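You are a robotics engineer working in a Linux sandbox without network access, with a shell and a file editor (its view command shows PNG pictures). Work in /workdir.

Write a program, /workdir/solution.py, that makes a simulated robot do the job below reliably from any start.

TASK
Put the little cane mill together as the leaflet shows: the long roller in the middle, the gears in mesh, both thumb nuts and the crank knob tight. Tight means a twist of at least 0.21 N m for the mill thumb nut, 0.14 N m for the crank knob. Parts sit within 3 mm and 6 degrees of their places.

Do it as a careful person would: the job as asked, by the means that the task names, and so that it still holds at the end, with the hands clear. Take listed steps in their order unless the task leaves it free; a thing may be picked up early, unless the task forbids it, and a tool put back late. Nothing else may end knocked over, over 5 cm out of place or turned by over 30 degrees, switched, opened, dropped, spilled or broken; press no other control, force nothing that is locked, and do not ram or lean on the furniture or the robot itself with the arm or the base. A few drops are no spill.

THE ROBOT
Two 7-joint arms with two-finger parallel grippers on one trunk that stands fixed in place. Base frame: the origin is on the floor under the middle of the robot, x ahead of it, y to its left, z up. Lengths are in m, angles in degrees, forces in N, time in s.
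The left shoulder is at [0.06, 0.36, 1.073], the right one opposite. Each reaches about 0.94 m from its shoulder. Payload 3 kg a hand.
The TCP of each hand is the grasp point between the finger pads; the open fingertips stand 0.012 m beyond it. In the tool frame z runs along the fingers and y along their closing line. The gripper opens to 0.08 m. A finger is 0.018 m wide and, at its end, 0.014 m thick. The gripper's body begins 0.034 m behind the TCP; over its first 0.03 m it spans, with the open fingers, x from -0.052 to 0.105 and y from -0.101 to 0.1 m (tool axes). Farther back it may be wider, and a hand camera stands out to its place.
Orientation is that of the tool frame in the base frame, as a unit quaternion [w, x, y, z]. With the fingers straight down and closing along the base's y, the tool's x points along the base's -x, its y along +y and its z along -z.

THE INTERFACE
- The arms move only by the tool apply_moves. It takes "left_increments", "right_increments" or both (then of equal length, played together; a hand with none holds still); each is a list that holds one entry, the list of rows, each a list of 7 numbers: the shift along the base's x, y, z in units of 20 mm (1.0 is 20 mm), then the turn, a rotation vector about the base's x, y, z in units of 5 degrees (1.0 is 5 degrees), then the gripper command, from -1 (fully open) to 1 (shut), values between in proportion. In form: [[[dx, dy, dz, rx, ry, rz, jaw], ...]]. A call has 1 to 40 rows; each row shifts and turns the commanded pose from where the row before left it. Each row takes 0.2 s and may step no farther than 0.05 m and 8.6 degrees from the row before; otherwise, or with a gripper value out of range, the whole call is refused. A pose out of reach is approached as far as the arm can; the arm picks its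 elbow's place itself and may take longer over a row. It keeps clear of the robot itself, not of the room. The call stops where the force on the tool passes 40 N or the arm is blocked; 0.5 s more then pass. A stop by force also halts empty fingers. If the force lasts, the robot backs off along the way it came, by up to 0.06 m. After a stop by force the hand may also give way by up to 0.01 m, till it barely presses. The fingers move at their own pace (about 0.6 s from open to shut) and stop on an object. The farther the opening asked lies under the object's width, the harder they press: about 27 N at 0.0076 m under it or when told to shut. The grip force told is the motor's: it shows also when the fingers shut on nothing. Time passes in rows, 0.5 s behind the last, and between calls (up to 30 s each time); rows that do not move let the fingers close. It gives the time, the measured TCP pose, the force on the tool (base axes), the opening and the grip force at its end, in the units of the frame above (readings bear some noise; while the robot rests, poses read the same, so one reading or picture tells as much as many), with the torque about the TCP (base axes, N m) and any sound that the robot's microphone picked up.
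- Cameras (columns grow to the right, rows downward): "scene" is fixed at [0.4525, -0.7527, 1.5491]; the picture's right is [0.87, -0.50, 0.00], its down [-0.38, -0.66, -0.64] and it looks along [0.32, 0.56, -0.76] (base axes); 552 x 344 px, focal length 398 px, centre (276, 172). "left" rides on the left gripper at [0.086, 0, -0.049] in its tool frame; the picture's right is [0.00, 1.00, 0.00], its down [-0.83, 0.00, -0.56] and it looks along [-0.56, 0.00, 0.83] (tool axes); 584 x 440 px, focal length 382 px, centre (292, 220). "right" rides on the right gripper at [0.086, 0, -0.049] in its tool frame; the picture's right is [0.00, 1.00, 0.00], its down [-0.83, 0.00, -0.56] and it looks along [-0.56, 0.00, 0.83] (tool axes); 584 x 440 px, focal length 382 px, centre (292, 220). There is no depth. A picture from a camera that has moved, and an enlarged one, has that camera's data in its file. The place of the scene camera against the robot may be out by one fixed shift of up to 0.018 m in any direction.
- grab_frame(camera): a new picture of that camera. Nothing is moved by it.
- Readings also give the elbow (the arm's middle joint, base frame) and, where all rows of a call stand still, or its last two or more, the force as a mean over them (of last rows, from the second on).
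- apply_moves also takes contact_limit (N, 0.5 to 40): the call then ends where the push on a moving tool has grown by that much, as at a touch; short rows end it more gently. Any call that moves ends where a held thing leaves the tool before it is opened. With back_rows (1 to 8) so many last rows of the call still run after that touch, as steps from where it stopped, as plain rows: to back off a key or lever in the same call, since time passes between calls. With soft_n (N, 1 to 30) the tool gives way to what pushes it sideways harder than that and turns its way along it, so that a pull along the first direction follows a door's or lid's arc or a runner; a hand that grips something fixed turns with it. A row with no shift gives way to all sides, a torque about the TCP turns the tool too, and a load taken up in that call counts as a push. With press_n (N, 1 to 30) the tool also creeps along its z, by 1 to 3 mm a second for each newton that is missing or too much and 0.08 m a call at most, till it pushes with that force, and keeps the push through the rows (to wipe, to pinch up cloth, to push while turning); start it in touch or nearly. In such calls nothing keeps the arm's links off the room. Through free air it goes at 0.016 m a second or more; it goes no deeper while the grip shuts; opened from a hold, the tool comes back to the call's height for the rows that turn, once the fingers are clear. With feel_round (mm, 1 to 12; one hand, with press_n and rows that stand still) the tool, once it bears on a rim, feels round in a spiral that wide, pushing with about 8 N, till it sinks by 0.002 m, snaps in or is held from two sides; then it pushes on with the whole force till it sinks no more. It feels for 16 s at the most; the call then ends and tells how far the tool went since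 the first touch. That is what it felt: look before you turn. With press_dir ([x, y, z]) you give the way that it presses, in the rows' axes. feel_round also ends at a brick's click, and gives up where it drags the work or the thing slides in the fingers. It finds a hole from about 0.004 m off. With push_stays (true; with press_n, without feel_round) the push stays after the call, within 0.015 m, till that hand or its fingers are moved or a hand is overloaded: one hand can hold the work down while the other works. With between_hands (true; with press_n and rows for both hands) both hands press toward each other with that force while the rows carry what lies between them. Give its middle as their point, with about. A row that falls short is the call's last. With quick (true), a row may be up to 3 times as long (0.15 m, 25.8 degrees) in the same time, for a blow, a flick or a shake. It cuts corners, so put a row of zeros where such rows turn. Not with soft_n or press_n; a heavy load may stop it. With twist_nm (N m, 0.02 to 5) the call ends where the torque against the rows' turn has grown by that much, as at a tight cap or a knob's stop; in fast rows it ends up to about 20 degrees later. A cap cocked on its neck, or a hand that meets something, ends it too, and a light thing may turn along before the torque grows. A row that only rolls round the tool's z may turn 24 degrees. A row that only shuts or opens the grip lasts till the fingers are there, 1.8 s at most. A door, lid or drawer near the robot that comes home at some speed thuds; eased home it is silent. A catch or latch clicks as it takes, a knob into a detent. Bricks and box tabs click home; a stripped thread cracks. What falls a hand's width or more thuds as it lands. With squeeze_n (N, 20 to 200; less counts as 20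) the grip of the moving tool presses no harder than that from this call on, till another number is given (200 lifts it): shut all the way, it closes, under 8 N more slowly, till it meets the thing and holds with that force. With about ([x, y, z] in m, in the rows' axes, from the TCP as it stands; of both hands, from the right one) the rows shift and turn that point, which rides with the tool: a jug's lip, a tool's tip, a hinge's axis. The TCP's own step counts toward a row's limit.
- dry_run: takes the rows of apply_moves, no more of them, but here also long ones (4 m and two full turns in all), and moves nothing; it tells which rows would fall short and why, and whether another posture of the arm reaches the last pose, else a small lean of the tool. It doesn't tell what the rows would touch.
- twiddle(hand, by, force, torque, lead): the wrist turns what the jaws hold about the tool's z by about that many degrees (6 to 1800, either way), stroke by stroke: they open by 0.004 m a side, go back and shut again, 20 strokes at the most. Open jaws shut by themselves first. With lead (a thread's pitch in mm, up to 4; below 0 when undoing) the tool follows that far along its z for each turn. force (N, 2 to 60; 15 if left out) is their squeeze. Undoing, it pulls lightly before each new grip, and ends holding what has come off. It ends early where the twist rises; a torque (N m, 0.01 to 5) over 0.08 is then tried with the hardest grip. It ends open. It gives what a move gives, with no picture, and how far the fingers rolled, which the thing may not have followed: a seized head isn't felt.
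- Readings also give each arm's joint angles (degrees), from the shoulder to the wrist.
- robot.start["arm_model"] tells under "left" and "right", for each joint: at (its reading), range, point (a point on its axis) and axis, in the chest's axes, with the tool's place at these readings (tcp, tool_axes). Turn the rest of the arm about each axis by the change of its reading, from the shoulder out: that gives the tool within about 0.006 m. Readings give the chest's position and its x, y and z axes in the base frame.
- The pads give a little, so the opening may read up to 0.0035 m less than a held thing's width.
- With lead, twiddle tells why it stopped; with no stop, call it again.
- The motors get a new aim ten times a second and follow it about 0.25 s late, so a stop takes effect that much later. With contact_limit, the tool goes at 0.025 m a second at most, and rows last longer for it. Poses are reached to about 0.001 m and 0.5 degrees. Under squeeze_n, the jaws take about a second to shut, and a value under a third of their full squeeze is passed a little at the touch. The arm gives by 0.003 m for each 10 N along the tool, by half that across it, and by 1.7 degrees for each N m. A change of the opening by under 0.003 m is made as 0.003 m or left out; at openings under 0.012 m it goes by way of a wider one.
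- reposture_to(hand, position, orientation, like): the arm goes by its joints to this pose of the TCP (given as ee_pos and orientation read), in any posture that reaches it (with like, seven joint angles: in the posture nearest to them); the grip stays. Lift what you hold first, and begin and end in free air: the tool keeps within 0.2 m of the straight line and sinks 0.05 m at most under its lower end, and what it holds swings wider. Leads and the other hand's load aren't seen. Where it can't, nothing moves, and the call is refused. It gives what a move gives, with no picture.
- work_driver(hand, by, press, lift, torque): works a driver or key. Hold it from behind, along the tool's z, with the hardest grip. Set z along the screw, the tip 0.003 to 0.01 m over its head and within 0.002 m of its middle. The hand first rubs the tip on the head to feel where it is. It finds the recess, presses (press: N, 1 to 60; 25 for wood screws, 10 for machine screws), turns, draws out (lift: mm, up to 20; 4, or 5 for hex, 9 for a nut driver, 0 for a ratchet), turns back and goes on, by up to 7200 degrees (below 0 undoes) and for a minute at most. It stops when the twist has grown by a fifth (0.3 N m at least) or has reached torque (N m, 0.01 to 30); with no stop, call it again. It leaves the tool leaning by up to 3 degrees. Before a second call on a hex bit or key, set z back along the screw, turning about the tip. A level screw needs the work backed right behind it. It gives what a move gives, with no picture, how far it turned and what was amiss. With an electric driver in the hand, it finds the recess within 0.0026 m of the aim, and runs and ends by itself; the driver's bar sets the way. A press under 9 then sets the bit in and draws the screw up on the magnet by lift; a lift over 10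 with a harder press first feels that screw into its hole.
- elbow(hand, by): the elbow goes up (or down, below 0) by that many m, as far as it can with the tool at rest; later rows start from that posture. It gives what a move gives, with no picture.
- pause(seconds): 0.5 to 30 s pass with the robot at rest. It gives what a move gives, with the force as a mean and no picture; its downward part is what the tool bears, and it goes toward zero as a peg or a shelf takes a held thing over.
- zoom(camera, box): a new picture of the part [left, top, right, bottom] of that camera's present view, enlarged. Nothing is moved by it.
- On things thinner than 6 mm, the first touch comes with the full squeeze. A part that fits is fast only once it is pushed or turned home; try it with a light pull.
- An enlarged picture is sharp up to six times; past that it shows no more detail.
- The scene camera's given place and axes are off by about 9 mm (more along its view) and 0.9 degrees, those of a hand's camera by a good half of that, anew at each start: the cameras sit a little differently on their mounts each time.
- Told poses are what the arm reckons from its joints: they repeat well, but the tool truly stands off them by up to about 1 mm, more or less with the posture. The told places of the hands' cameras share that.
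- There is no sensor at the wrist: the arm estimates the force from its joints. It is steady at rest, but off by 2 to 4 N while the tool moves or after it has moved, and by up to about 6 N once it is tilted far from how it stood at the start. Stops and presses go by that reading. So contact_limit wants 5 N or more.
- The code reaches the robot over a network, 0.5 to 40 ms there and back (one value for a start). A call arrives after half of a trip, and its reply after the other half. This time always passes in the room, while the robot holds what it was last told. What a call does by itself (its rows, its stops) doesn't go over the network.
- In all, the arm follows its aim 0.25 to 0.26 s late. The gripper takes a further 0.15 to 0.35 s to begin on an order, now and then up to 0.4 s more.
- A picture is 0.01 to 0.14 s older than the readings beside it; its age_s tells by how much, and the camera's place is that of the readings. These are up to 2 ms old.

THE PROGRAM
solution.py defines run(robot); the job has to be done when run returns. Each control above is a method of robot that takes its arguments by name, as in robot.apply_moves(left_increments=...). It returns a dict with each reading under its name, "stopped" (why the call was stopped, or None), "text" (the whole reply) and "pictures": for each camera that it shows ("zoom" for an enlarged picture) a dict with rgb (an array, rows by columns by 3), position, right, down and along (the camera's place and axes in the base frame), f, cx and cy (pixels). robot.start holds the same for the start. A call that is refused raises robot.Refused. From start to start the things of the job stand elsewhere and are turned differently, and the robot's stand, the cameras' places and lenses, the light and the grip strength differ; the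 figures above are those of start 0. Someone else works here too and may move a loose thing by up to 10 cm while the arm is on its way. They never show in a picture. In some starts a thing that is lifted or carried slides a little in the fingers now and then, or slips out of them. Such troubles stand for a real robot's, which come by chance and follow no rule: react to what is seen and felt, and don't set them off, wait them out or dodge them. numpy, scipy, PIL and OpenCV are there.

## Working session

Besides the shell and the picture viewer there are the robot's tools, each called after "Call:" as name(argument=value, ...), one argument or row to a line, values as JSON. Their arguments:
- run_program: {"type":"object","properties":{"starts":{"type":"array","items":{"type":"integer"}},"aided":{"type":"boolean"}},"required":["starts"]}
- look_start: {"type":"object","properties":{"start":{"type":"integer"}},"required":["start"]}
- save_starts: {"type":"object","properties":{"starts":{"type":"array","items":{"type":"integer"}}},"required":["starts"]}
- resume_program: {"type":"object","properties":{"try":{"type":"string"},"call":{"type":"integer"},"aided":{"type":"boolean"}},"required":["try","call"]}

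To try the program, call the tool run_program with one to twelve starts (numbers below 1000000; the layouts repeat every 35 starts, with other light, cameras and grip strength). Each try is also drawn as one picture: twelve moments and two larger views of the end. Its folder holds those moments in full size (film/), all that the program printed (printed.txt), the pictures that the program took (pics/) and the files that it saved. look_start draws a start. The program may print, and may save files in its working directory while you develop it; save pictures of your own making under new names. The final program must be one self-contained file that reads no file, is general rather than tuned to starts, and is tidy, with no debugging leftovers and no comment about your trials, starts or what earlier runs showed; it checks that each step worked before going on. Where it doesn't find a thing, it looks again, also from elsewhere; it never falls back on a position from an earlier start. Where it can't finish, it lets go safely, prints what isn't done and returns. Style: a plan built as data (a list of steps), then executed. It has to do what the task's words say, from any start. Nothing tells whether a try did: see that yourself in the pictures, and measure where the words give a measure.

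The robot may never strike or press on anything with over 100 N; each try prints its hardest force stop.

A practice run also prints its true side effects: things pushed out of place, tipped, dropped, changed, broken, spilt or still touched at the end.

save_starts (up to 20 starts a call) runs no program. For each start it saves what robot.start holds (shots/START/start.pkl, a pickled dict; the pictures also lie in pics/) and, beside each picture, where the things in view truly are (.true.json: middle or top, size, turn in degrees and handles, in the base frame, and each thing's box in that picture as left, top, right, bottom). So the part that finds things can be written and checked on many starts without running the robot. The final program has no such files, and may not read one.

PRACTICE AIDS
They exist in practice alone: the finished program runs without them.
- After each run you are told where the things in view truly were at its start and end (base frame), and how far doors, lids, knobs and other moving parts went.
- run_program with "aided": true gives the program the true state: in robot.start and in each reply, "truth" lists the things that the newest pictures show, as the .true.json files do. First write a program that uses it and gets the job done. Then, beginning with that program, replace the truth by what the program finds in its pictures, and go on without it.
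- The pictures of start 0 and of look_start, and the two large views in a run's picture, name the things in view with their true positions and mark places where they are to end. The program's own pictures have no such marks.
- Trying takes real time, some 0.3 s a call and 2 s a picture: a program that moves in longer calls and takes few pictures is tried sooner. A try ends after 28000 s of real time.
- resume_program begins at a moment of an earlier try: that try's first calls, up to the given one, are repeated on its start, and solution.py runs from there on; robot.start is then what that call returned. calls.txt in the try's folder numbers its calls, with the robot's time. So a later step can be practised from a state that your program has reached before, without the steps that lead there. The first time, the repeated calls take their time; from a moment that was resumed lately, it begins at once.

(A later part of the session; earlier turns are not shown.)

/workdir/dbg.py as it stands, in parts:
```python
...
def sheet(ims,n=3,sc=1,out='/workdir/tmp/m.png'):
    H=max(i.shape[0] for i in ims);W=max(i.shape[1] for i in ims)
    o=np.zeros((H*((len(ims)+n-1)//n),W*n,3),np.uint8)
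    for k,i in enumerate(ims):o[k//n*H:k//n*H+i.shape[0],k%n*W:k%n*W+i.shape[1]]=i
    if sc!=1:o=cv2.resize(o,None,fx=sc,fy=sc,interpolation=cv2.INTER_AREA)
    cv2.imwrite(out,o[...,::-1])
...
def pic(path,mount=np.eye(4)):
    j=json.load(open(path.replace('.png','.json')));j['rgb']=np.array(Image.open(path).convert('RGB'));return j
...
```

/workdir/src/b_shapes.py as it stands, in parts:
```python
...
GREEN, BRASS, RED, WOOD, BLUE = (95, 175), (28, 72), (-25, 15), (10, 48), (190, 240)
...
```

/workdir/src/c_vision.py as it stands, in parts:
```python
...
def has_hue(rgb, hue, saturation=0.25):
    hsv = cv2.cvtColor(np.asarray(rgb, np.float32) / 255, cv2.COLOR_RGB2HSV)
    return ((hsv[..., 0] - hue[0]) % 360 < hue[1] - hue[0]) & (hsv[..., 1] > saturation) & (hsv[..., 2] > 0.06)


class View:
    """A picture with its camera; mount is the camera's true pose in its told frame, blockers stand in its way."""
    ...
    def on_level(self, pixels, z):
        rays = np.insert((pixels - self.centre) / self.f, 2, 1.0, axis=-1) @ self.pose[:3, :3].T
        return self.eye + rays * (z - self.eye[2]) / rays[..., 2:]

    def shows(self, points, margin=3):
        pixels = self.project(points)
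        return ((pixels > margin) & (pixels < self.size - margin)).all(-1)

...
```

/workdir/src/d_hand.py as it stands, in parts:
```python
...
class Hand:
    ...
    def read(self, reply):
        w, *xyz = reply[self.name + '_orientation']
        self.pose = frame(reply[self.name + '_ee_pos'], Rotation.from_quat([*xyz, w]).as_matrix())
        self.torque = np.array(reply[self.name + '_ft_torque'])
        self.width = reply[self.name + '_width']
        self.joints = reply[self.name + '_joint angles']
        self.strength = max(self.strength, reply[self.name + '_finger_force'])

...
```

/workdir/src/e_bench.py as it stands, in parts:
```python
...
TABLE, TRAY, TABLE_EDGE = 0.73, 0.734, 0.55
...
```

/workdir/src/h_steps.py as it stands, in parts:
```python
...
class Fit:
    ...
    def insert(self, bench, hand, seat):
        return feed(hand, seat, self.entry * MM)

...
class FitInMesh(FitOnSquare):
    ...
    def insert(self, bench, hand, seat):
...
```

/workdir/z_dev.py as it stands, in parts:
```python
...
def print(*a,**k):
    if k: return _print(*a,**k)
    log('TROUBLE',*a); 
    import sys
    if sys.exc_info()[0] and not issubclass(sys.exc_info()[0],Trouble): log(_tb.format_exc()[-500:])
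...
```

View /workdir/tmp/m.png

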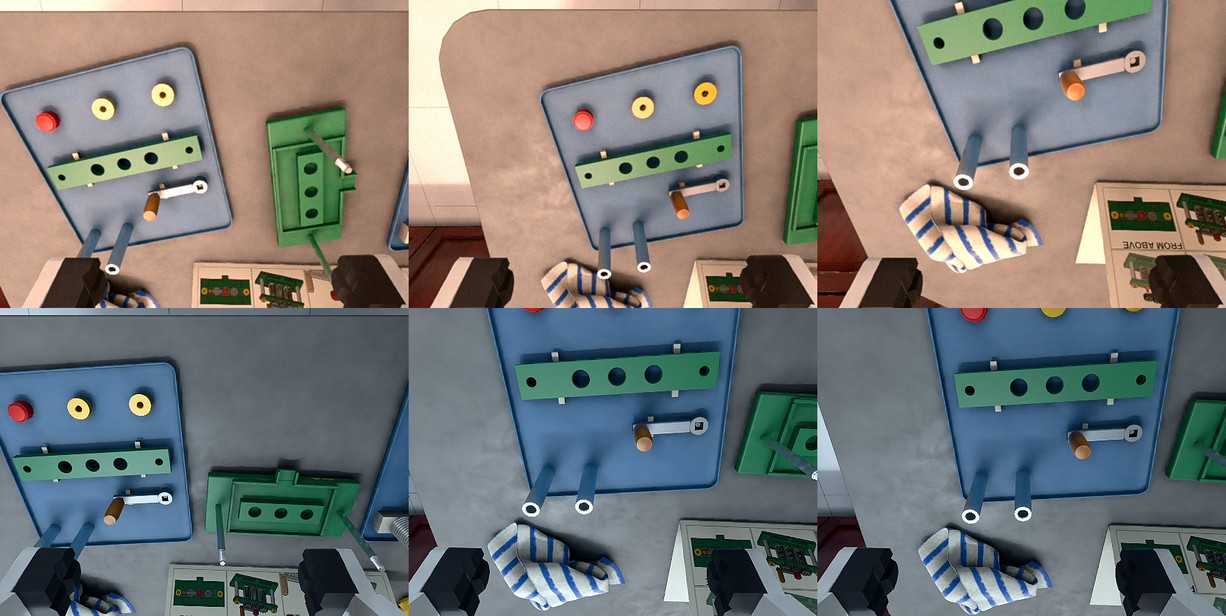

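```bash
cd /workdir && cat src/e_bench.py && cat dbg.py && ls runs 2>/dev/null | tail -5; ls
```

```text
# ---------------------------------------------------------------- the bench

TABLE, TRAY, TABLE_EDGE = 0.73, 0.734, 0.55
LEVELS = {BASE: TABLE, PLATE: TRAY + 0.008, SHORT_ROLLER: TRAY + 0.002, LONG_ROLLER: TRAY + 0.002}
STOCK = {'left': {GEAR: 3, BUSH: 6, SHORT_ROLLER: 2, LONG_ROLLER: 1},
         'right': {PLATE: 1, NUT: 2, KNOB: 1, SPACER: 2, CRANK: 1}}
ROLLERS = (SHORT_ROLLER, LONG_ROLLER)
CELL, GRID = 0.004, (300, 500)


def cells(points):
    """The cells of the table's grid in which the points lie."""
    return tuple(np.clip(((points[:, :2] + [0, 1]) / CELL).astype(int), 0, np.array(GRID) - 1).T)


class Relief:
    """How high things stand on the table, each widened by a margin."""

    def __init__(self, points, margin):
        heights = np.full(GRID, TRAY + 0.02, np.float32)
        np.maximum.at(heights, cells(points), points[:, 2])
        size = 2 * round(margin / CELL) + 1
        self.heights = cv2.dilate(heights, cv2.getStructuringElement(cv2.MORPH_ELLIPSE, (size, size))) + margin

    def lift(self, points):
        """How far these points have to rise to pass over everything."""
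        return float((self.heights[cells(points)] - points[:, 2]).max())


class Bench:
    """The two hands and what they know of the table: trays, loose parts and the mill so far."""

    def __init__(self, robot):
        self.robot = robot
        self.hands = {name: Hand(robot, name) for name in ('left', 'right')}
        self.trays = {}
        self.loose = []
        self.homes = []
        self.last_seen = np.array([0.75, 0, TRAY])
        self.base = None
        self.fitted = []
        self.setbacks = 0
        self.dice = np.random.default_rng(0)

    @property
    def mill(self):
        if self.base is None:
            return []
        return [Thing(BASE, self.base)] + [self.placed(part) for part in self.fitted]

    def obstacles(self, but=None):
        """Points all over the mill, the loose parts and the trays' rims."""
        rims = [loop(list(outline / MM), TRAY / MM + 6, 6)[:, :3] for outline in self.trays.values()]
        return np.vstack([[0, 0, 0], *rims, *[thing.hull for thing in self.mill + self.loose if thing is not but]])

    def forget(self, thing):
        """Strikes the part off the loose ones; a search for it will begin where it was."""
        self.loose.remove(thing)
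        self.last_seen = thing.middle

    def fitted_at(self, shapes, x):
        """The part of one of these shapes that was fitted last at that place along the row (mm)."""
        return [part for part in self.fitted if part.shape in shapes and abs(part.pose[0, 3] - x * MM) < 0.01][-1]

    def placed(self, part):
        """A fitted part where it stands on the table."""
        return Thing(part.shape, self.base @ part.pose)

    def correct(self, part, seen):
        """Notes where in its play, and how turned, a fitted part has been seen."""
        pose = inverse(self.base) @ seen.pose
        part.pose = flat(*pose[:2, 3], part.pose[2, 3], yaw_of(pose))

    def rest_of_mill(self, part=None):
        """The mill without this fitted part, or without the base."""
        return [thing for thing, own in zip(self.mill, [None, *self.fitted]) if own is not part]

    def whim(self):
        """A random cost that makes each new attempt at a step go about it a little differently."""
        return self.setbacks * self.dice.uniform(0, 0.6)

    def other(self, hand):
        return self.hands['right' if hand.name == 'left' else 'left']

    def travel(self, hand, goal, margin=0.014):
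        """Takes the hand up, over all that is in the way, and down to the goal."""
        if apart(self.other(hand).pose, goal) < 0.45:
            self.park(self.other(hand))
        relief, bulk = Relief(self.obstacles(), margin), hand.bulk
        start, end = hand.aim.copy(), goal.copy()
        lifts = [pose[2, 3] + relief.lift(apply(pose, bulk)) for pose in [start, *hand.stations(start, end, 0.01, 4)]]
        if max(lifts) < min(start[2, 3], end[2, 3]):
            return hand.home_in(goal)
        start[2, 3] = end[2, 3] = max(*lifts, start[2, 3], end[2, 3])
        if not hand.held:
            return hand.home_in(start, end, goal)
        hand.move(start, end)
        hand.home_in(goal, pace=0.005, contact_limit=15)

    def hover(self, hand, goal):
        """Takes the hand as near to the goal as it gets with ease, and well clear of everything."""
        while hand.stretch(goal) > WRIST_REACH - 0.006:
            goal = shifted(goal, 0.01 * unit(hand.shoulder - goal[:3, 3]))
        self.travel(hand, shifted(goal, max(0.0, Relief(self.obstacles(), 0.02).lift(apply(goal, hand.bulk))) * UP))

    def park(self, hand):
        """Takes the hand out of the way, and straightens its arm out if that has wound itself up."""
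        spot = frame((0.64 if hand.held else 0.48, 0.46 * hand.side, 1.05), tool_axes(0))
        if apart(hand.pose, spot) > 0.02:
            hand.go(shifted(hand.aim, max(0.0, 1.0 - hand.position[2]) * UP), spot)
        if hand.position[2] > 0.96 and (abs(hand.joints[2]) > 45 or not hand.is_at(spot)):
            hand.unwind(spot)
        if not hand.is_at(spot):
            raise Trouble(f'the {hand.name} hand does not get out of the way')

    def face(self, hand, point, distance, yaw=0.0):
        """Brings the camera to face the point, with the hand tilted as far as its reach asks."""
        poses = [hand.facing(np.array(point), yaw, tilt, distance) for tilt in range(-8, 40, 6)]
        self.hover(hand, next((pose for pose in poses if hand.strain(pose) < 0.7), poses[-1]))

    def view_of(self, hand, point, distance, yaw=0.0):
        self.face(hand, point, distance, yaw)
        return hand.look()

    def note_tray(self, hand, view):
        """Keeps the outline of the blue tray on this hand's side."""
        soft = cv2.blur(view.rgb, (5, 5))
        grey = soft[~has_hue(soft, (0, 360), 0.2)].mean(0)
        blue = has_hue(soft * grey.mean() / grey, BLUE, 0.23)
        mask = cv2.morphologyEx(blue.astype(np.uint8), cv2.MORPH_OPEN, np.ones((13, 13)))
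        contours = cv2.findContours(mask, cv2.RETR_EXTERNAL, cv2.CHAIN_APPROX_SIMPLE)[0]
        if contours:
            outline = view.on_level(max(contours, key=cv2.contourArea)[:, 0] + 0.5, TRAY + 0.008)[:, :2]
            if not view.shows(np.insert(outline, 2, TRAY + 0.008, 1)).all():
                outline = np.vstack([outline, self.trays.get(hand.name, outline)])
            self.trays[hand.name] = cv2.convexHull(outline.astype(np.float32))[:, 0]

    def recognise(self, hand, view, shapes, closely):
        """The upright parts of these shapes at the hand's tray; closely, each is confirmed in an enlarged picture."""
        found = []
        for shape in shapes:
            slack, span = (4, 4, 4, 0, 0, 10), (2, 2, 0, 0, 0, shape.period / 2 if shape.round_top else 0)
            for thing, _ in candidates(view, shape, LEVELS.get(shape, TRAY)):
                thing, share = settle(view, thing, slack, span)
                if share < 0.8 * CONVINCING or cv2.pointPolygonTest(self.trays[hand.name], thing.pose[:2, 3], True) < -0.07:
                    continue
                if closely and view.shows(thing.hull).mean() > 0.95:
                    thing, share = settle_alike(hand.look(thing.hull), thing, slack, span)
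                    if share > CONVINCING:
                        found.append((share, thing))
                elif not closely:
                    found.append((share, thing))
        kept = []
        for _, thing in sorted(found, key=lambda pair: -pair[0]):
            if not any(overlap(thing, other) for other in kept):
                kept.append(thing)
        return kept

    def take_stock(self, hand, view, shapes):
        """Brings the list of loose parts up to date with what this view shows."""
        found = self.recognise(hand, view, shapes, closely=True)
        self.loose = found + [old for old in self.loose if not any(overlap(old, new) for new in found)
                              and not (old.shape in shapes and view.clearly_shows(old.hull))]

    def known(self, shape):
        return [thing for thing in self.loose if thing.shape is shape]

    def misses(self, shape):
        """Whether a part of this shape is neither fitted nor known to lie somewhere."""
        return sum(thing.shape is shape for thing in self.loose + self.fitted) < {**STOCK['left'], **STOCK['right']}[shape]

    def lacking(self, hand):
        """The shapes of which this hand's tray should hold more than have been seen."""
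        shapes = [shape for shape in STOCK[hand.name] if self.misses(shape)]
        return list({*shapes, *ROLLERS}) if set(shapes) & set(ROLLERS) else shapes

    def tray_view(self, hand, ahead=0.0, aside=0.0, distance=0.38):
        middle = np.array(cv2.minAreaRect(self.trays[hand.name])[0]) + (ahead, aside)
        view = self.view_of(hand, (*middle, TRAY), distance)
        self.note_tray(hand, view)
        return view

    def find_tray(self, hand):
        """Finds the hand's tray, and roughly what is on it."""
        for aside in (0.27, 0.45):
            if hand.name not in self.trays:
                self.note_tray(hand, self.view_of(hand, (0.75, aside * hand.side, TRAY), 0.42))
        if hand.name not in self.trays:
            raise Trouble(f'there is no tray on the {hand.name}')
        seen = self.recognise(hand, self.tray_view(hand, 0.02), list(STOCK[hand.name]), closely=False)
        self.loose = [thing for thing in self.loose if thing.shape not in STOCK[hand.name]]
        self.loose += [t for t in seen if cv2.pointPolygonTest(self.trays[hand.name], t.pose[:2, 3], False) > 0]

    def survey(self, hand):
        """Finds all the parts on the hand's tray."""
        shapes = list(STOCK[hand.name])
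        stations = ((0.02, 0, 0.38), (0.16, 0, 0.36), (0.16, -0.09, 0.34), (0.16, 0.09, 0.34), (0, 0.07, 0.33), (0, -0.07, 0.33))
        for station in stations:
            self.take_stock(hand, self.tray_view(hand, *station), shapes)
            shapes = self.lacking(hand)
            if not shapes:
                break
        self.homes += [Thing(thing.shape, thing.pose) for thing in self.loose if thing.shape in STOCK[hand.name]]

    def calibrate(self, hand):
        """Finds how the camera sits on the hand, from several views of the flat parts."""
        marks = [t for t in self.loose if t.shape in STOCK[hand.name] and t.shape in (GEAR, BUSH, NUT, PLATE)]
        if len(marks) < 2:
            raise Trouble(f'too few parts on the {hand.name} tray')
        middle = np.mean([thing.top.mean(0) for thing in marks], 0)
        rolls = [frame(middle + 0.125 * UP, tool_axes(yaw)) for yaw in (0, 85, -85)]
        swings = [hand.facing(middle, 0, tilt, distance) for tilt, distance in ((-8, 0.33), (20, 0.2), (-18, 0.2))]
        views = []
        for pose in rolls + [pose for pose in swings if hand.strain(pose) < 0.9]:
            self.travel(hand, pose)
            views.append(hand.look())
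            hand.mount, moved, error = adjust_mount(views, marks, len(rolls))
            for thing, better in zip(marks, moved):
                thing.pose = better.pose
        if error > 0.6:
            raise Trouble(f"the {hand.name} camera's views do not agree")

    def find_base(self, hand):
        """Searches between the trays for the base, with what has been built on it."""
        gap = np.mean([outline[:, 1].mean() for outline in self.trays.values()])
        around = (0.78, gap) if self.base is None else self.base[:2, 3]
        for ahead, aside in ((0, 0), (0.06, -0.1), (0.06, 0.1), (-0.1, 0)):
            view = self.view_of(hand, (around[0] + ahead, around[1] + aside, TABLE + 0.03), 0.36)
            if self.spot_base(view):
                return
        raise Trouble('the base is not to be seen')

    def spot_base(self, view):
        before = self.base
        seeds = [thing.pose for shape in (BASE, BASE_OUTLINE) for thing, _ in candidates(view, shape, TABLE, most=3)]
        best = (0.8 * CONVINCING, None)
        for self.base in [pose @ flat(0, 0, 0, yaw) for pose in seeds + ([] if before is None else [before])
                          for yaw in ((0, 180) if self.fitted else (0,))]:
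            share = self.refit(view, (4, 4, 0, 0, 0, 2))
            kept = before is not None and abs(wrap(yaw_of(self.base) - yaw_of(before))) < 90
            best = max(best, (share + 0.04 * kept, self.base), key=first)
        self.base = before if best[1] is None else best[1]
        return best[1] is not None

    def refit(self, view, span, spot=(0, 0, 30)):
        """Fits the whole mill to the view, so that it is truest at that spot of it (mm).

        Returns the share of its edges that were found.
        """
        pivot = self.base @ frame(np.array(spot) * MM)
        motion, share = fit(view, self.mill, pivot, (4, 4, 3, 0.6, 0.6, 2), span)
        self.base = upright(motion @ pivot) @ frame(-np.array(spot) * MM)
        return share
import glob,pickle,time
exec(''.join(open(f).read() for f in sorted(glob.glob('/workdir/src/[a-y]*_*.py'))))
np.set_printoptions(precision=2,suppress=True,linewidth=150)
def mount(fix): return frame(fix[:3],Rotation.from_rotvec(fix[3:6]).as_matrix())
def ld(run,n):
    p=pickle.load(open(glob.glob(f'/workdir/runs/{run}*')[0]+f'/{n}.pkl','rb'))
    return View(p,mount(np.load('/workdir/fix'+p['hand'][0].upper()+'.npy')))
def over(v,things,others=(),sc=1,txt=None):
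    im=cv2.resize(v.rgb,None,fx=sc,fy=sc,interpolation=cv2.INTER_CUBIC)
    if things:
      for u in v.project(v.visible(things,others)[:,:3])*sc: cv2.circle(im,(int(u[0]*16-8),int(u[1]*16-8)),12,(255,0,255),-1,cv2.LINE_AA,4)
    if txt: cv2.putText(im,txt,(3,16),0,.55,(255,255,0),2)
    return im
def sheet(ims,n=3,sc=1,out='/workdir/tmp/m.png'):
    H=max(i.shape[0] for i in ims);W=max(i.shape[1] for i in ims)
    o=np.zeros((H*((len(ims)+n-1)//n),W*n,3),np.uint8)
    for k,i in enumerate(ims):o[k//n*H:k//n*H+i.shape[0],k%n*W:k%n*W+i.shape[1]]=i
    if sc!=1:o=cv2.resize(o,None,fx=sc,fy=sc,interpolation=cv2.INTER_AREA)
    cv2.imwrite(out,o[...,::-1])
def ps(p): return '[%.1f %.1f %.1f y%.1f l%.1f]'%(*(p[:3,3]*1e3),yaw_of(p),lean_of(p))
import json
from PIL import Image
def pic(path,mount=np.eye(4)):
    j=json.load(open(path.replace('.png','.json')));j['rgb']=np.array(Image.open(path).convert('RGB'));return j
def groups(v,t,G,others=(),win=None):
    """per edge group: n, share, median signed offset in mm (outward from projected axis)"""
    k=v.scale(t.hull)*MM
    for name,E in G:
        e=carried(t.pose,E);e=e[v.shows(e[:,:3])];e=e[v.unhidden(e[:,:3],[t,*others])]
        if len(e)<3: continue
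        px,n,off,st=v.crossings(e,win or 1.2*k);o,w=pick_crossings(off,st,np.zeros(len(e)),.7*k)
        c=v.project(apply(t.pose,E[:,:3].mean(0)*[1,1,1] if np.ptp(E[:,2])<1e-6 else np.c_[0*E[:,:2],E[:,2]].mean(0)))
        sg=np.sign(((px-c)*n).sum(1));o=o*sg/k;ok=w>.2
        print('   %-14s n%3d found %.2f  off %s'%(name,len(e),ok.mean(),np.percentile(o[ok],[15,50,85]).round(2) if ok.any() else ''))
import zlib,os,collections
SH={s.name:s for s in list(globals().values()) if isinstance(s,Shape) and s is not BASE_OUTLINE}
def records(pattern):
    for folder in sorted(glob.glob('/workdir/runs/'+pattern)):
        if not os.path.exists(folder+'/fits.pkl'): continue
        if os.path.exists(folder+'/crc.pkl'): crc=pickle.load(open(folder+'/crc.pkl','rb'))
        else:
            crc={zlib.crc32(np.array(Image.open(p).convert('RGB')).tobytes()):p for p in glob.glob(folder+'/pics/*.png')}; pickle.dump(crc,open(folder+'/crc.pkl','wb'))
        f=open(folder+'/fits.pkl','rb')
        while True:
            try: r=pickle.load(f)
            except Exception: break
            if r['crc'] in crc:
                r['path']=crc[r['crc']]; r['run']=os.path.basename(folder)
                r['things']=[Thing(SH[n],p) for n,p in r['things']]; r['others']=[Thing(SH[n],p) for n,p in r['others']]
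                yield r
def view_of(r):
    v=View(pic(r['path'])); v.pose=r['pose']; v.blockers=[Thing(Shape('f',[ring(1,0)],boxes=b/MM),p) for b,p in r['blockers']]; return v
def refit_rec(r,v=None,move=np.eye(4)):
    return fit(v or view_of(r),[Thing(t.shape,move@t.pose) for t in r['things']],move@r['pivot'],r['slack'],r['span'],r['others'],r['grain'])
067_start72
067_start73
067_start75
067_start76
067_start77
L.sh
bench1.py
cal1.py
cal2.py
crk.py
dbg.py
drops.py
dxy.py
e1.py
e2.py
e3.py
e4.py
ed.py
extra.py
feels.py
fixL.npy
fixR.npy
go.sh
good_067.py
holes.py
holes2.py
lib0.py
mk.sh
mont.py
multi.sh
offl.py
ov.sh
pics
prof.py
runs
shots
solution.py
src
src_old
st1.py
st2.py
st3.py
start0
t.py
t1.py
t2.py
tl.sh
tmp
tw.py
und.py
vis0.py
warp.py
z_dev.py
```

```bash
cd /workdir && grep -n "def has_hue" -A14 src/*.py; grep -n "BLUE" src/*.py; grep -n "def look" -A25 src/d_hand.py; grep -n "class View" -A40 src/c_vision.py; cat src/p_plan.py; ls runs/067_start71/pics | head -40
```

```text
src/c_vision.py:32:def has_hue(rgb, hue, saturation=0.25):
src/c_vision.py-33-    hsv = cv2.cvtColor(np.asarray(rgb, np.float32) / 255, cv2.COLOR_RGB2HSV)
src/c_vision.py-34-    return ((hsv[..., 0] - hue[0]) % 360 < hue[1] - hue[0]) & (hsv[..., 1] > saturation) & (hsv[..., 2] > 0.06)
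src/c_vision.py-35-
src/c_vision.py-36-
src/c_vision.py-37-class View:
src/c_vision.py-38-    """A picture with its camera; mount is the camera's true pose in its told frame, blockers stand in its way."""
src/c_vision.py-39-
src/c_vision.py-40-    def __init__(self, picture, mount=np.eye(4), blockers=()):
src/c_vision.py-41-        self.rgb, self.blockers = np.ascontiguousarray(picture['rgb']), blockers
src/c_vision.py-42-        left, _, right = np.linalg.svd(np.array([picture['right'], picture['down'], picture['along']]).T)
src/c_vision.py-43-        self.told = frame(picture['position'], left @ right)
src/c_vision.py-44-        self.pose = self.told @ mount
src/c_vision.py-45-        self.f, self.centre = picture['f'], np.array([picture['cx'], picture['cy']])
src/c_vision.py-46-        self.size = np.array(self.rgb.shape[1::-1])
src/b_shapes.py:106:GREEN, BRASS, RED, WOOD, BLUE = (95, 175), (28, 72), (-25, 15), (10, 48), (190, 240)
src/e_bench.py:129:        blue = has_hue(soft * grey.mean() / grey, BLUE, 0.23)
249:    def look(self, points=None, margin=0.004, most=5.0):
250-        """A picture, enlarged round the points if there are any."""
251-        box = None
252-        if points is not None:
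253-            pixels, size = self.camera_at(self.pose).project(points), self.sensor.size
254-            border = margin * self.sensor.scale(points)
255-            low, high = np.clip(pixels.min(0) - border, 0, size), np.clip(pixels.max(0) + border, 0, size)
256-            half = size / 2 * max(((high - low) / size).max(), 1 / most)
257-            middle = np.clip((low + high) / 2, half, size - half)
258-            box = [int(round(v)) for v in (*(middle - half), *(middle + half))] if half[0] < 0.46 * size[0] else None
259-        reply = self.robot.zoom(camera=self.name, box=box) if box else self.robot.grab_frame(camera=self.name)
260-        picture = dict(next(iter(reply['pictures'].values())), position=(self.pose @ self.lens)[:3, 3])
261-        return View(picture, self.mount, self.blockers)
262-
263-    def facing(self, point, yaw, tilt, distance):
264-        """The tool pose that puts the point in the middle of the picture at that distance."""
265-        axes = tool_axes(yaw, tilt)
266-        return frame(point - axes @ apply(self.lens, distance * UP), axes)
267-
268-
37:class View:
38-    """A picture with its camera; mount is the camera's true pose in its told frame, blockers stand in its way."""
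39-
40-    def __init__(self, picture, mount=np.eye(4), blockers=()):
41-        self.rgb, self.blockers = np.ascontiguousarray(picture['rgb']), blockers
42-        left, _, right = np.linalg.svd(np.array([picture['right'], picture['down'], picture['along']]).T)
43-        self.told = frame(picture['position'], left @ right)
44-        self.pose = self.told @ mount
45-        self.f, self.centre = picture['f'], np.array([picture['cx'], picture['cy']])
46-        self.size = np.array(self.rgb.shape[1::-1])
47-        self.light = cv2.GaussianBlur((self.rgb.astype(np.float32) / 255) ** 2.2, (0, 0), 0.9)
48-        self.tone = self.light ** TONE
49-        self.grain = float(np.median(np.linalg.norm(self.tone[2:] - self.tone[:-2], axis=2))) / 2
50-
51-    @property
52-    def eye(self):
53-        return self.pose[:3, 3]
54-
55-    def project(self, points):
56-        local = (points - self.eye) @ self.pose[:3, :3]
57-        return self.centre + self.f * local[..., :2] / np.maximum(local[..., 2:], 1e-3)
58-
59-    def on_level(self, pixels, z):
60-        rays = np.insert((pixels - self.centre) / self.f, 2, 1.0, axis=-1) @ self.pose[:3, :3].T
61-        return self.eye + rays * (z - self.eye[2]) / rays[..., 2:]
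62-
63-    def shows(self, points, margin=3):
64-        pixels = self.project(points)
65-        return ((pixels > margin) & (pixels < self.size - margin)).all(-1)
66-
67-    def unhidden(self, points, things):
68-        """Which points neither these things nor the blockers hide."""
69-        free = np.ones(len(points), bool)
70-        for thing in [*things, *self.blockers]:
71-            back = inverse(thing.pose)
72-            free[free] = ~thing.shape.hides(apply(back, points[free]), apply(back, self.eye))
73-        return free
74-
75-    def clearly_shows(self, points, others=(), margin=15):
76-        return bool(self.shows(points, margin).all() and self.unhidden(points, others).all())
77-
# ---------------------------------------------------------------- the plan

@dataclass
class Chore:
    """A step that is one action on the whole bench."""
    name: str
    action: object

    def __call__(self, bench):
        self.action(bench)


def get_to_know(name):
    def action(bench):
        hand = bench.hands[name]
        bench.find_tray(hand)
        bench.calibrate(hand)
        bench.survey(hand)
    return action


OUTER, STUDS = (-PITCH, PITCH), (-STUD, STUD)
PLAN = [
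    Chore('look over the left tray', get_to_know('left')),
    Chore('look over the right tray', get_to_know('right')),
    Chore('draw the base within reach', draw_base_near),
    Chore('look for what has fallen over', find_the_fallen),
    *[Fit('left', BUSH, x, 20, 10, BASE, (11, 30)) for x in HOLES],
    *[Fit('left', SHORT_ROLLER, x, 22, 16, BUSH, (10, 38), OFFSET_YAWS) for x in OUTER],
    Fit('left', LONG_ROLLER, 0, 22, 16, BUSH, (10, 38), SQUARE_YAWS),
    *[Fit('right', SPACER, x, 18, 120, BASE, (3, 138)) for x in STUDS],
    Fit('right', PLATE, 0, 110, 61, BASE, (STUD, 138), (0, 180)),
    *[Fit('left', BUSH, x, 110, 36, PLATE, (11, 120)) for x in OUTER],
    Fit('left', BUSH, 0, 110, 61, PLATE, (11, 120)),
    *[step for x in STUDS for step in (Fit('right', NUT, x, 128, 10, BASE, (3, 138)),
                                       Tighten('right', NUT, x, 120, pitch=1.25, twist=0.21))],
    FitInMesh('left', GEAR, -PITCH, 128, 18, SHORT_ROLLER, (5, 145)),
    FitInMesh('left', GEAR, 0, 128, 43, LONG_ROLLER, (5, 157)),
    FitInMesh('left', GEAR, PITCH, 128, 18, SHORT_ROLLER, (5, 145)),
    FitOnSquare('right', CRANK, 0, 142, 29, LONG_ROLLER, (5, 157)),
    Fit('right', KNOB, 0, 162, 8, LONG_ROLLER, (2, 170)),
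    TightenOnCrank('right', KNOB, 0, 157, pitch=1.0, twist=0.14),
]
ATTEMPTS, LOSSES = 7, 3  # how often a step is tried, and how often with a part that is lost


# ---------------------------------------------------------------- carrying it out

def free_hands(bench):
    """Backs both hands off from whatever they were at, and sets down what they hold."""
    for hand in bench.hands.values():
        if not hand.held:
            hand.let_go(hand.width + 2 * GAP)
        hand.go(shifted(hand.aim, max(0.0, min(0.06, 1.0 - hand.position[2])) * UP), pace=0.01)
    for hand in bench.hands.values():
        if hand.held:
            (put_away if bench.setbacks < ATTEMPTS - 1 else lay_down)(bench, hand)


def mend(bench, steps):
    """Until the plate holds them, parts can be knocked out of the base.

    Finds which were, from the top down since each hides those under it, and fits them again.
    """
    fits = [step for step in steps if isinstance(step, Fit)]
    for step in reversed(fits):
        if any(part.shape is PLATE for part in bench.fitted):
            return
        step.review(bench)
        if not step.own(bench):
            step.gather(bench)
    for step in fits:
        step(bench)


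def carry_out(bench, step):
    """Tries the step till it works, with the bench put in order after each setback. Returns whether it did."""
    losses = 0
    for bench.setbacks in range(ATTEMPTS):
        try:
            if bench.setbacks:
                free_hands(bench)
            if bench.setbacks and bench.base is not None and step in PLAN:
                bench.find_base(bench.hands['right'])
                mend(bench, PLAN[:PLAN.index(step) + 1])
            step(bench)
            return True
        except Exception as trouble:
            print(f'{step.name}: {trouble}')
            if isinstance(trouble, Slip):
                bench.last_seen = trouble.place
            losses += isinstance(trouble, Lost)
            if losses == LOSSES:
                break
    return False


def withdraw(bench):
    free_hands(bench)
    for hand in bench.hands.values():
        bench.park(hand)


def run(robot):
    bench = Bench(robot)
    to_do = list(PLAN)
    while to_do and carry_out(bench, to_do[0]):
        to_do.pop(0)
    last = Chore('take the hands clear', withdraw)
    if not carry_out(bench, last):
        to_do.append(last)
    print('Not done: ' + '; '.join(step.name for step in to_do) if to_do else 'The mill is put together.')
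000_left.json
000_left.png
000_right.json
000_right.png
000_scene.json
000_scene.png
002_left.json
002_left.png
006_left.json
006_left.png
011_left.json
011_left.png
016_left.json
016_left.png
021_left.json
021_left.png
024_left.json
024_left.png
028_left.json
028_left.png
031_left.json
031_left.png
036_left.json
036_left.png
037_zoom.json
037_zoom.png
038_zoom.json
038_zoom.png
039_zoom.json
039_zoom.png
040_zoom.json
040_zoom.png
041_zoom.json
041_zoom.png
042_zoom.json
042_zoom.png
043_zoom.json
043_zoom.png
044_zoom.json
044_zoom.png
```

```bash
cd /workdir && cat > tr1.py <<'E'
exec(open('dbg.py').read())
import re
def firsts(folder,side,n=2):
    ps_=sorted(p for p in glob.glob(folder+f'/pics/*_{side}.png') if not p.endswith(f'000_{side}.png'))
    return ps_[:n]
def mask_old(view):
    soft = cv2.blur(view.rgb, (5, 5))
    grey = soft[~has_hue(soft, (0, 360), 0.2)].mean(0)
    blue = has_hue(soft * grey.mean() / grey, BLUE, 0.23)
    return cv2.morphologyEx(blue.astype(np.uint8), cv2.MORPH_OPEN, np.ones((13, 13))),grey
def rect(view,mask):
    c=cv2.findContours(mask, cv2.RETR_EXTERNAL, cv2.CHAIN_APPROX_SIMPLE)[0]
    if not c: return None
    o=view.on_level(max(c, key=cv2.contourArea)[:, 0] + 0.5, TRAY + 0.008)[:, :2]
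    return cv2.minAreaRect(o.astype(np.float32)),view.shows(np.insert(o, 2, TRAY + 0.008, 1)).all()
if __name__=='__main__':
  for folder in sorted(glob.glob('runs/067*')):
    for side in ('left','right'):
        out=[]
        for p in firsts(folder,side,3):
            v=View(pic(p)); m,g=mask_old(v); r=rect(v,m)
            out.append('none' if r is None else '(%.2f %.2f) %.2fx%.2f %s'%(*r[0][0],*sorted(r[0][1]),'F' if r[1] else 'c'))
        print(folder[5:],side[0],g.round(),' | '.join(out))
E
python tr1.py 2>&1 | grep -v Warn
```

```text
067_start65 l [129. 120. 114.] (0.72 0.25) 0.24x0.27 F | (0.72 0.25) 0.24x0.27 F | (0.75 0.25) 0.20x0.26 c
067_start65 r [108. 106. 104.] (0.76 -0.31) 0.28x0.35 F | (0.76 -0.31) 0.28x0.34 c | (0.78 -0.31) 0.29x0.38 c
067_start66 l [112. 113. 113.] (0.71 0.36) 0.25x0.27 F | (0.71 0.36) 0.25x0.27 F | (0.75 0.35) 0.23x0.30 c
067_start66 r [110. 106. 105.] (0.79 -0.22) 0.28x0.35 F | (0.78 -0.22) 0.28x0.34 c | (0.80 -0.18) 0.37x0.37 c
067_start67 l [107. 103. 103.] (0.71 0.24) 0.25x0.28 F | (0.71 0.24) 0.25x0.28 F | (0.74 0.24) 0.21x0.28 c
067_start67 r [106. 101.  98.] (0.76 -0.34) 0.27x0.33 F | (0.76 -0.34) 0.27x0.32 c | (0.77 -0.33) 0.27x0.35 c
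067_start68 l [115. 119. 122.] (0.73 0.17) 0.28x0.28 F | (0.72 0.17) 0.25x0.28 F | (0.74 0.17) 0.21x0.28 c
067_start68 r [118. 117. 118.] (0.77 -0.44) 0.28x0.33 c | (0.77 -0.44) 0.27x0.34 c | (0.78 -0.43) 0.34x0.36 c
067_start69 l [84. 88. 87.] (0.72 0.30) 0.25x0.28 F | (0.72 0.30) 0.25x0.28 F | (0.75 0.30) 0.22x0.27 c
067_start69 r [83. 84. 83.] (0.75 -0.29) 0.28x0.34 F | (0.75 -0.29) 0.28x0.34 c | (0.78 -0.29) 0.28x0.37 c
067_start70 l [115. 121. 125.] (0.74 0.16) 0.27x0.28 F | (0.72 0.16) 0.24x0.27 F | (0.74 0.16) 0.22x0.27 c
067_start70 r [102. 108. 113.] (0.76 -0.42) 0.28x0.33 c | (0.77 -0.42) 0.28x0.33 F | (0.79 -0.42) 0.27x0.36 c
067_start71 l [127. 119. 114.] (0.75 0.20) 0.25x0.27 F | (0.75 0.19) 0.25x0.27 F | (0.77 0.20) 0.21x0.27 c
067_start71 r [143. 146. 154.] none | (0.91 -0.40) 0.02x0.05 F | (0.90 -0.40) 0.02x0.05 F
067_start72 l [129. 130. 139.] (0.72 0.19) 0.25x0.28 F | (0.72 0.19) 0.25x0.27 F | (0.74 0.19) 0.21x0.27 c
067_start72 r [157. 153. 155.] (0.78 -0.39) 0.28x0.33 c | (0.78 -0.39) 0.28x0.34 c | (0.79 -0.38) 0.28x0.37 c
067_start73 l [ 99. 103. 104.] (0.72 0.24) 0.24x0.27 F | (0.73 0.24) 0.24x0.27 F | (0.78 0.22) 0.27x0.31 c
067_start73 r [125. 128. 126.] (0.77 -0.32) 0.27x0.33 F | (0.77 -0.32) 0.27x0.32 F | (0.79 -0.31) 0.29x0.35 c
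067_start75 l [ 93.  99. 106.] (0.76 0.15) 0.28x0.31 F | (0.74 0.16) 0.27x0.28 F | (0.76 0.15) 0.22x0.29 c
067_start75 r [112. 122. 128.] (0.84 -0.44) 0.32x0.54 c | (0.79 -0.43) 0.25x0.28 c | (0.79 -0.43) 0.27x0.28 c
067_start76 l [103. 103.  98.] (0.71 0.33) 0.24x0.27 F | (0.71 0.33) 0.24x0.27 F | (0.73 0.33) 0.20x0.27 c
067_start76 r [71. 72. 69.] (0.75 -0.22) 0.28x0.34 F | (0.75 -0.22) 0.28x0.34 c | (0.78 -0.22) 0.28x0.38 c
067_start77 l [93. 88. 82.] (0.74 0.17) 0.26x0.28 F | (0.74 0.17) 0.25x0.28 F | (0.76 0.16) 0.22x0.28 c
067_start77 r [86. 86. 80.] (0.76 -0.44) 0.27x0.32 c | (0.77 -0.44) 0.27x0.33 F | (0.79 -0.44) 0.27x0.36 c
```

```bash
cd /workdir && cat > tr2.py <<'E'
exec(open('tr1.py').read().split("if __name__")[0])
ims=[]
for run in ('067_start71','067_start75'):
    for p in firsts('runs/'+run,'right',2):
        v=View(pic(p)); m,g=mask_old(v)
        im=v.rgb.copy(); c=cv2.findContours(m, cv2.RETR_EXTERNAL, cv2.CHAIN_APPROX_SIMPLE)[0]
        cv2.drawContours(im,c,-1,(255,0,255),2); ims.append(im)
        print(p,g)
sheet(ims,2,0.85)
E
python tr2.py
```

```text
runs/067_start71/pics/056_right.png [152.24 151.99 158.51]
runs/067_start71/pics/060_right.png [164.55 164.07 163.95]
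runs/067_start75/pics/062_right.png [ 99.86 109.07 114.81]
runs/067_start75/pics/066_right.png [117.97 128.27 134.33]
```

View /workdir/tmp/m.png

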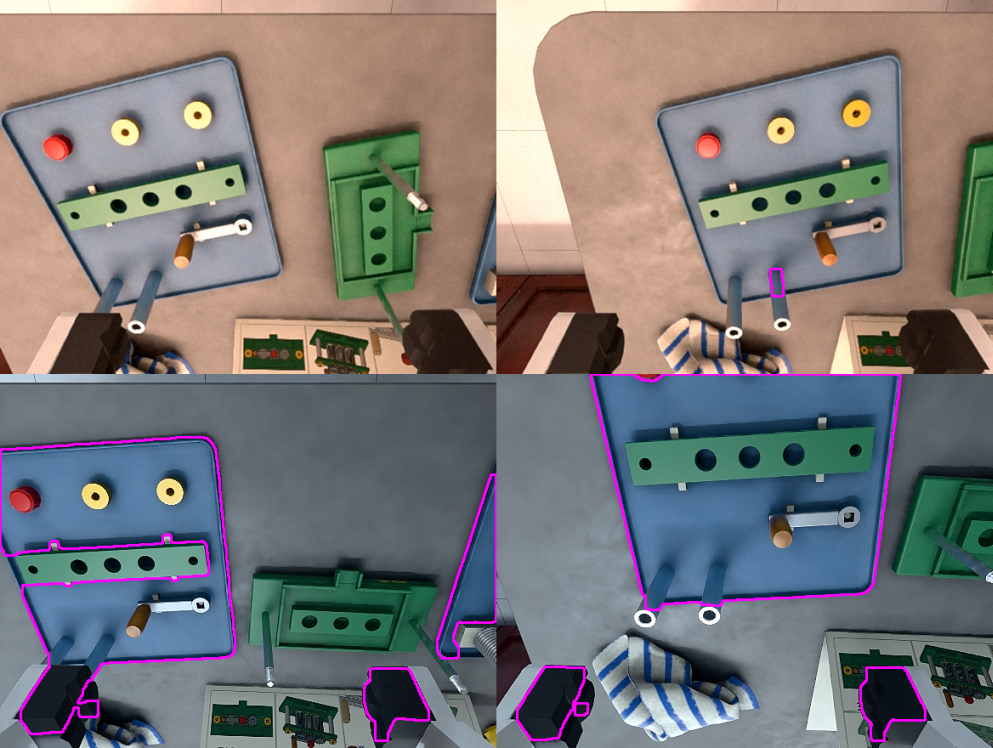

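```bash
cd /workdir && grep -n "has_hue\|\.hue\|\.rgb" src/*.py; grep -n "^def candidates" -A48 src/c_vision.py; grep -n "blockers" src/d_hand.py; grep -n "class Hand" -A32 src/d_hand.py
```

```text
src/c_vision.py:32:def has_hue(rgb, hue, saturation=0.25):
src/c_vision.py:41:        self.rgb, self.blockers = np.ascontiguousarray(picture['rgb']), blockers
src/c_vision.py:46:        self.size = np.array(self.rgb.shape[1::-1])
src/c_vision.py:47:        self.light = cv2.GaussianBlur((self.rgb.astype(np.float32) / 255) ** 2.2, (0, 0), 0.9)
src/c_vision.py:130:        if thing.shape.hue is None:
src/c_vision.py:134:        return len(points) > 0 and has_hue(sample(self.rgb, self.project(points)[None]), thing.shape.hue, 0.12).mean() > 0.45
src/c_vision.py:296:    unexplained = np.ones(view.rgb.shape[:2], np.uint8)
src/c_vision.py:302:    if shape.hue:
src/c_vision.py:303:        tinted = cv2.erode(has_hue(view.rgb, shape.hue, 0.15).astype(np.uint8), np.ones((5, 5)))
src/e_bench.py:127:        soft = cv2.blur(view.rgb, (5, 5))
src/e_bench.py:128:        grey = soft[~has_hue(soft, (0, 360), 0.2)].mean(0)
src/e_bench.py:129:        blue = has_hue(soft * grey.mean() / grey, BLUE, 0.23)
246:def candidates(view, shape, level, most=8, cell=0.8 * MM):
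247-    """Poses at which the picture, seen from above, resembles the top of a part standing at that level."""
248-    z = level + shape.height
249-    corners = view.size * np.array([(i, j) for i in np.linspace(0, 1, 9) for j in np.linspace(0, 1, 9)])
250-    ground = view.on_level(corners, z)
251-    ground = ground[view.shows(ground, -1) & (np.linalg.norm(ground - view.eye, axis=1) < 2.6 * (view.eye[2] - z))]
252-    if len(ground) < 4:
253-        return []
254-    cell = max(cell, shape.radius / 60)
255-    low, high = ground[:, :2].min(0), ground[:, :2].max(0)
256-    xs, ys = np.meshgrid(np.arange(low[0], high[0], cell), np.arange(low[1], high[1], cell))
257-    points = np.dstack([xs, ys, 0 * xs + z])
258-    vectors = edge_field(sample(view.tone, view.project(points), cv2.BORDER_REPLICATE), 1.1)
259-    vectors *= view.shows(points)[..., None]
260-    half = int(shape.radius / cell) + 2
261-    yaws = [0.0] if shape.round_top else np.arange(0, shape.period, np.degrees(2.2 * cell / shape.radius))
262-    best, best_yaw = np.full(xs.shape, -1.0, np.float32), np.zeros(xs.shape)
263-    for yaw in yaws:
264-        edges = carried(flat(0, 0, 0, yaw), shape.top)
265-        stencil = np.zeros((2 * half + 1, 2 * half + 1, 2), np.float32)
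266-        column, row = np.round(edges[:, :2] / cell + half).astype(int).T
267-        np.add.at(stencil, (row, column), doubled(edges[:, 3:5]) / len(edges))
268-        score = sum(cv2.filter2D(vectors[..., k], -1, stencil[..., k], borderType=cv2.BORDER_CONSTANT) for k in (0, 1))
269-        best_yaw[score > best] = yaw
270-        best = np.maximum(best, score)
271-    found = []
272-    for _ in range(4 * most):
273-        spot = np.unravel_index(best.argmax(), best.shape)
274-        if best[spot] < 0.2 or len(found) == most:
275-            break
276-        thing = Thing(shape, flat(xs[spot], ys[spot], level, best_yaw[spot]))
277-        if view.coloured(thing):
278-            found.append((thing, float(best[spot])))
279-        best[np.hypot(xs - xs[spot], ys - ys[spot]) < 0.012] = -1
280-    return found
281-
282-
283-def stances(shape):
284-    """For each way in which the part can lie, its poses at all yaws, with its middle over the origin."""
285-    for pitch, roll in shape.rests:
286-        pose = frame(rotation=turn('y', pitch) @ turn('z', roll))
287-        hull = apply(pose, shape.hull)
288-        pose = shifted(pose, -np.array([*apply(pose, shape.middle)[:2], hull[:, 2].min()]))
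289-        period = 360 if pitch % 180 else shape.period or 1
290-        spacing = np.degrees(0.0035 / np.ptp(hull[:, :2], axis=0).max() * 2)
291-        yield [flat(0, 0, 0, yaw) @ pose for yaw in np.arange(0, period, spacing)]
292-
293-
294-def strays(view, shape, spots, known, tile):
80:    def blockers(self):
261:        return View(picture, self.mount, self.blockers)
47:class Hand:
48-    """One arm with its gripper and its camera."""
49-
50-    def __init__(self, robot, name):
51-        self.robot, self.name = robot, name
52-        self.side = 1 if name == 'left' else -1
53-        self.shoulder = np.array(robot.start['chest position']) + robot.start['arm_model'][name]['point'][0]
54-        self.strength = 20.0
55-        self.read(robot.start)
56-        self.aim, self.opening = self.pose, WIDEST
57-        self.mount = np.eye(4)
58-        self.lens = inverse(self.pose) @ View(robot.start['pictures'][name]).told
59-        self.sensor = View(robot.start['pictures'][name])
60-        self.held, self.held_width = None, 0.0
61-
62-    def read(self, reply):
63-        w, *xyz = reply[self.name + '_orientation']
64-        self.pose = frame(reply[self.name + '_ee_pos'], Rotation.from_quat([*xyz, w]).as_matrix())
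65-        self.torque = np.array(reply[self.name + '_ft_torque'])
66-        self.width = reply[self.name + '_width']
67-        self.joints = reply[self.name + '_joint angles']
68-        self.strength = max(self.strength, reply[self.name + '_finger_force'])
69-
70-    @property
71-    def position(self):
72-        return self.pose[:3, 3]
73-
74-    @property
75-    def load(self):
76-        """The held part where it is now."""
77-        return Thing(self.held.shape, self.pose @ self.held.pose)
78-
79-    @property
```

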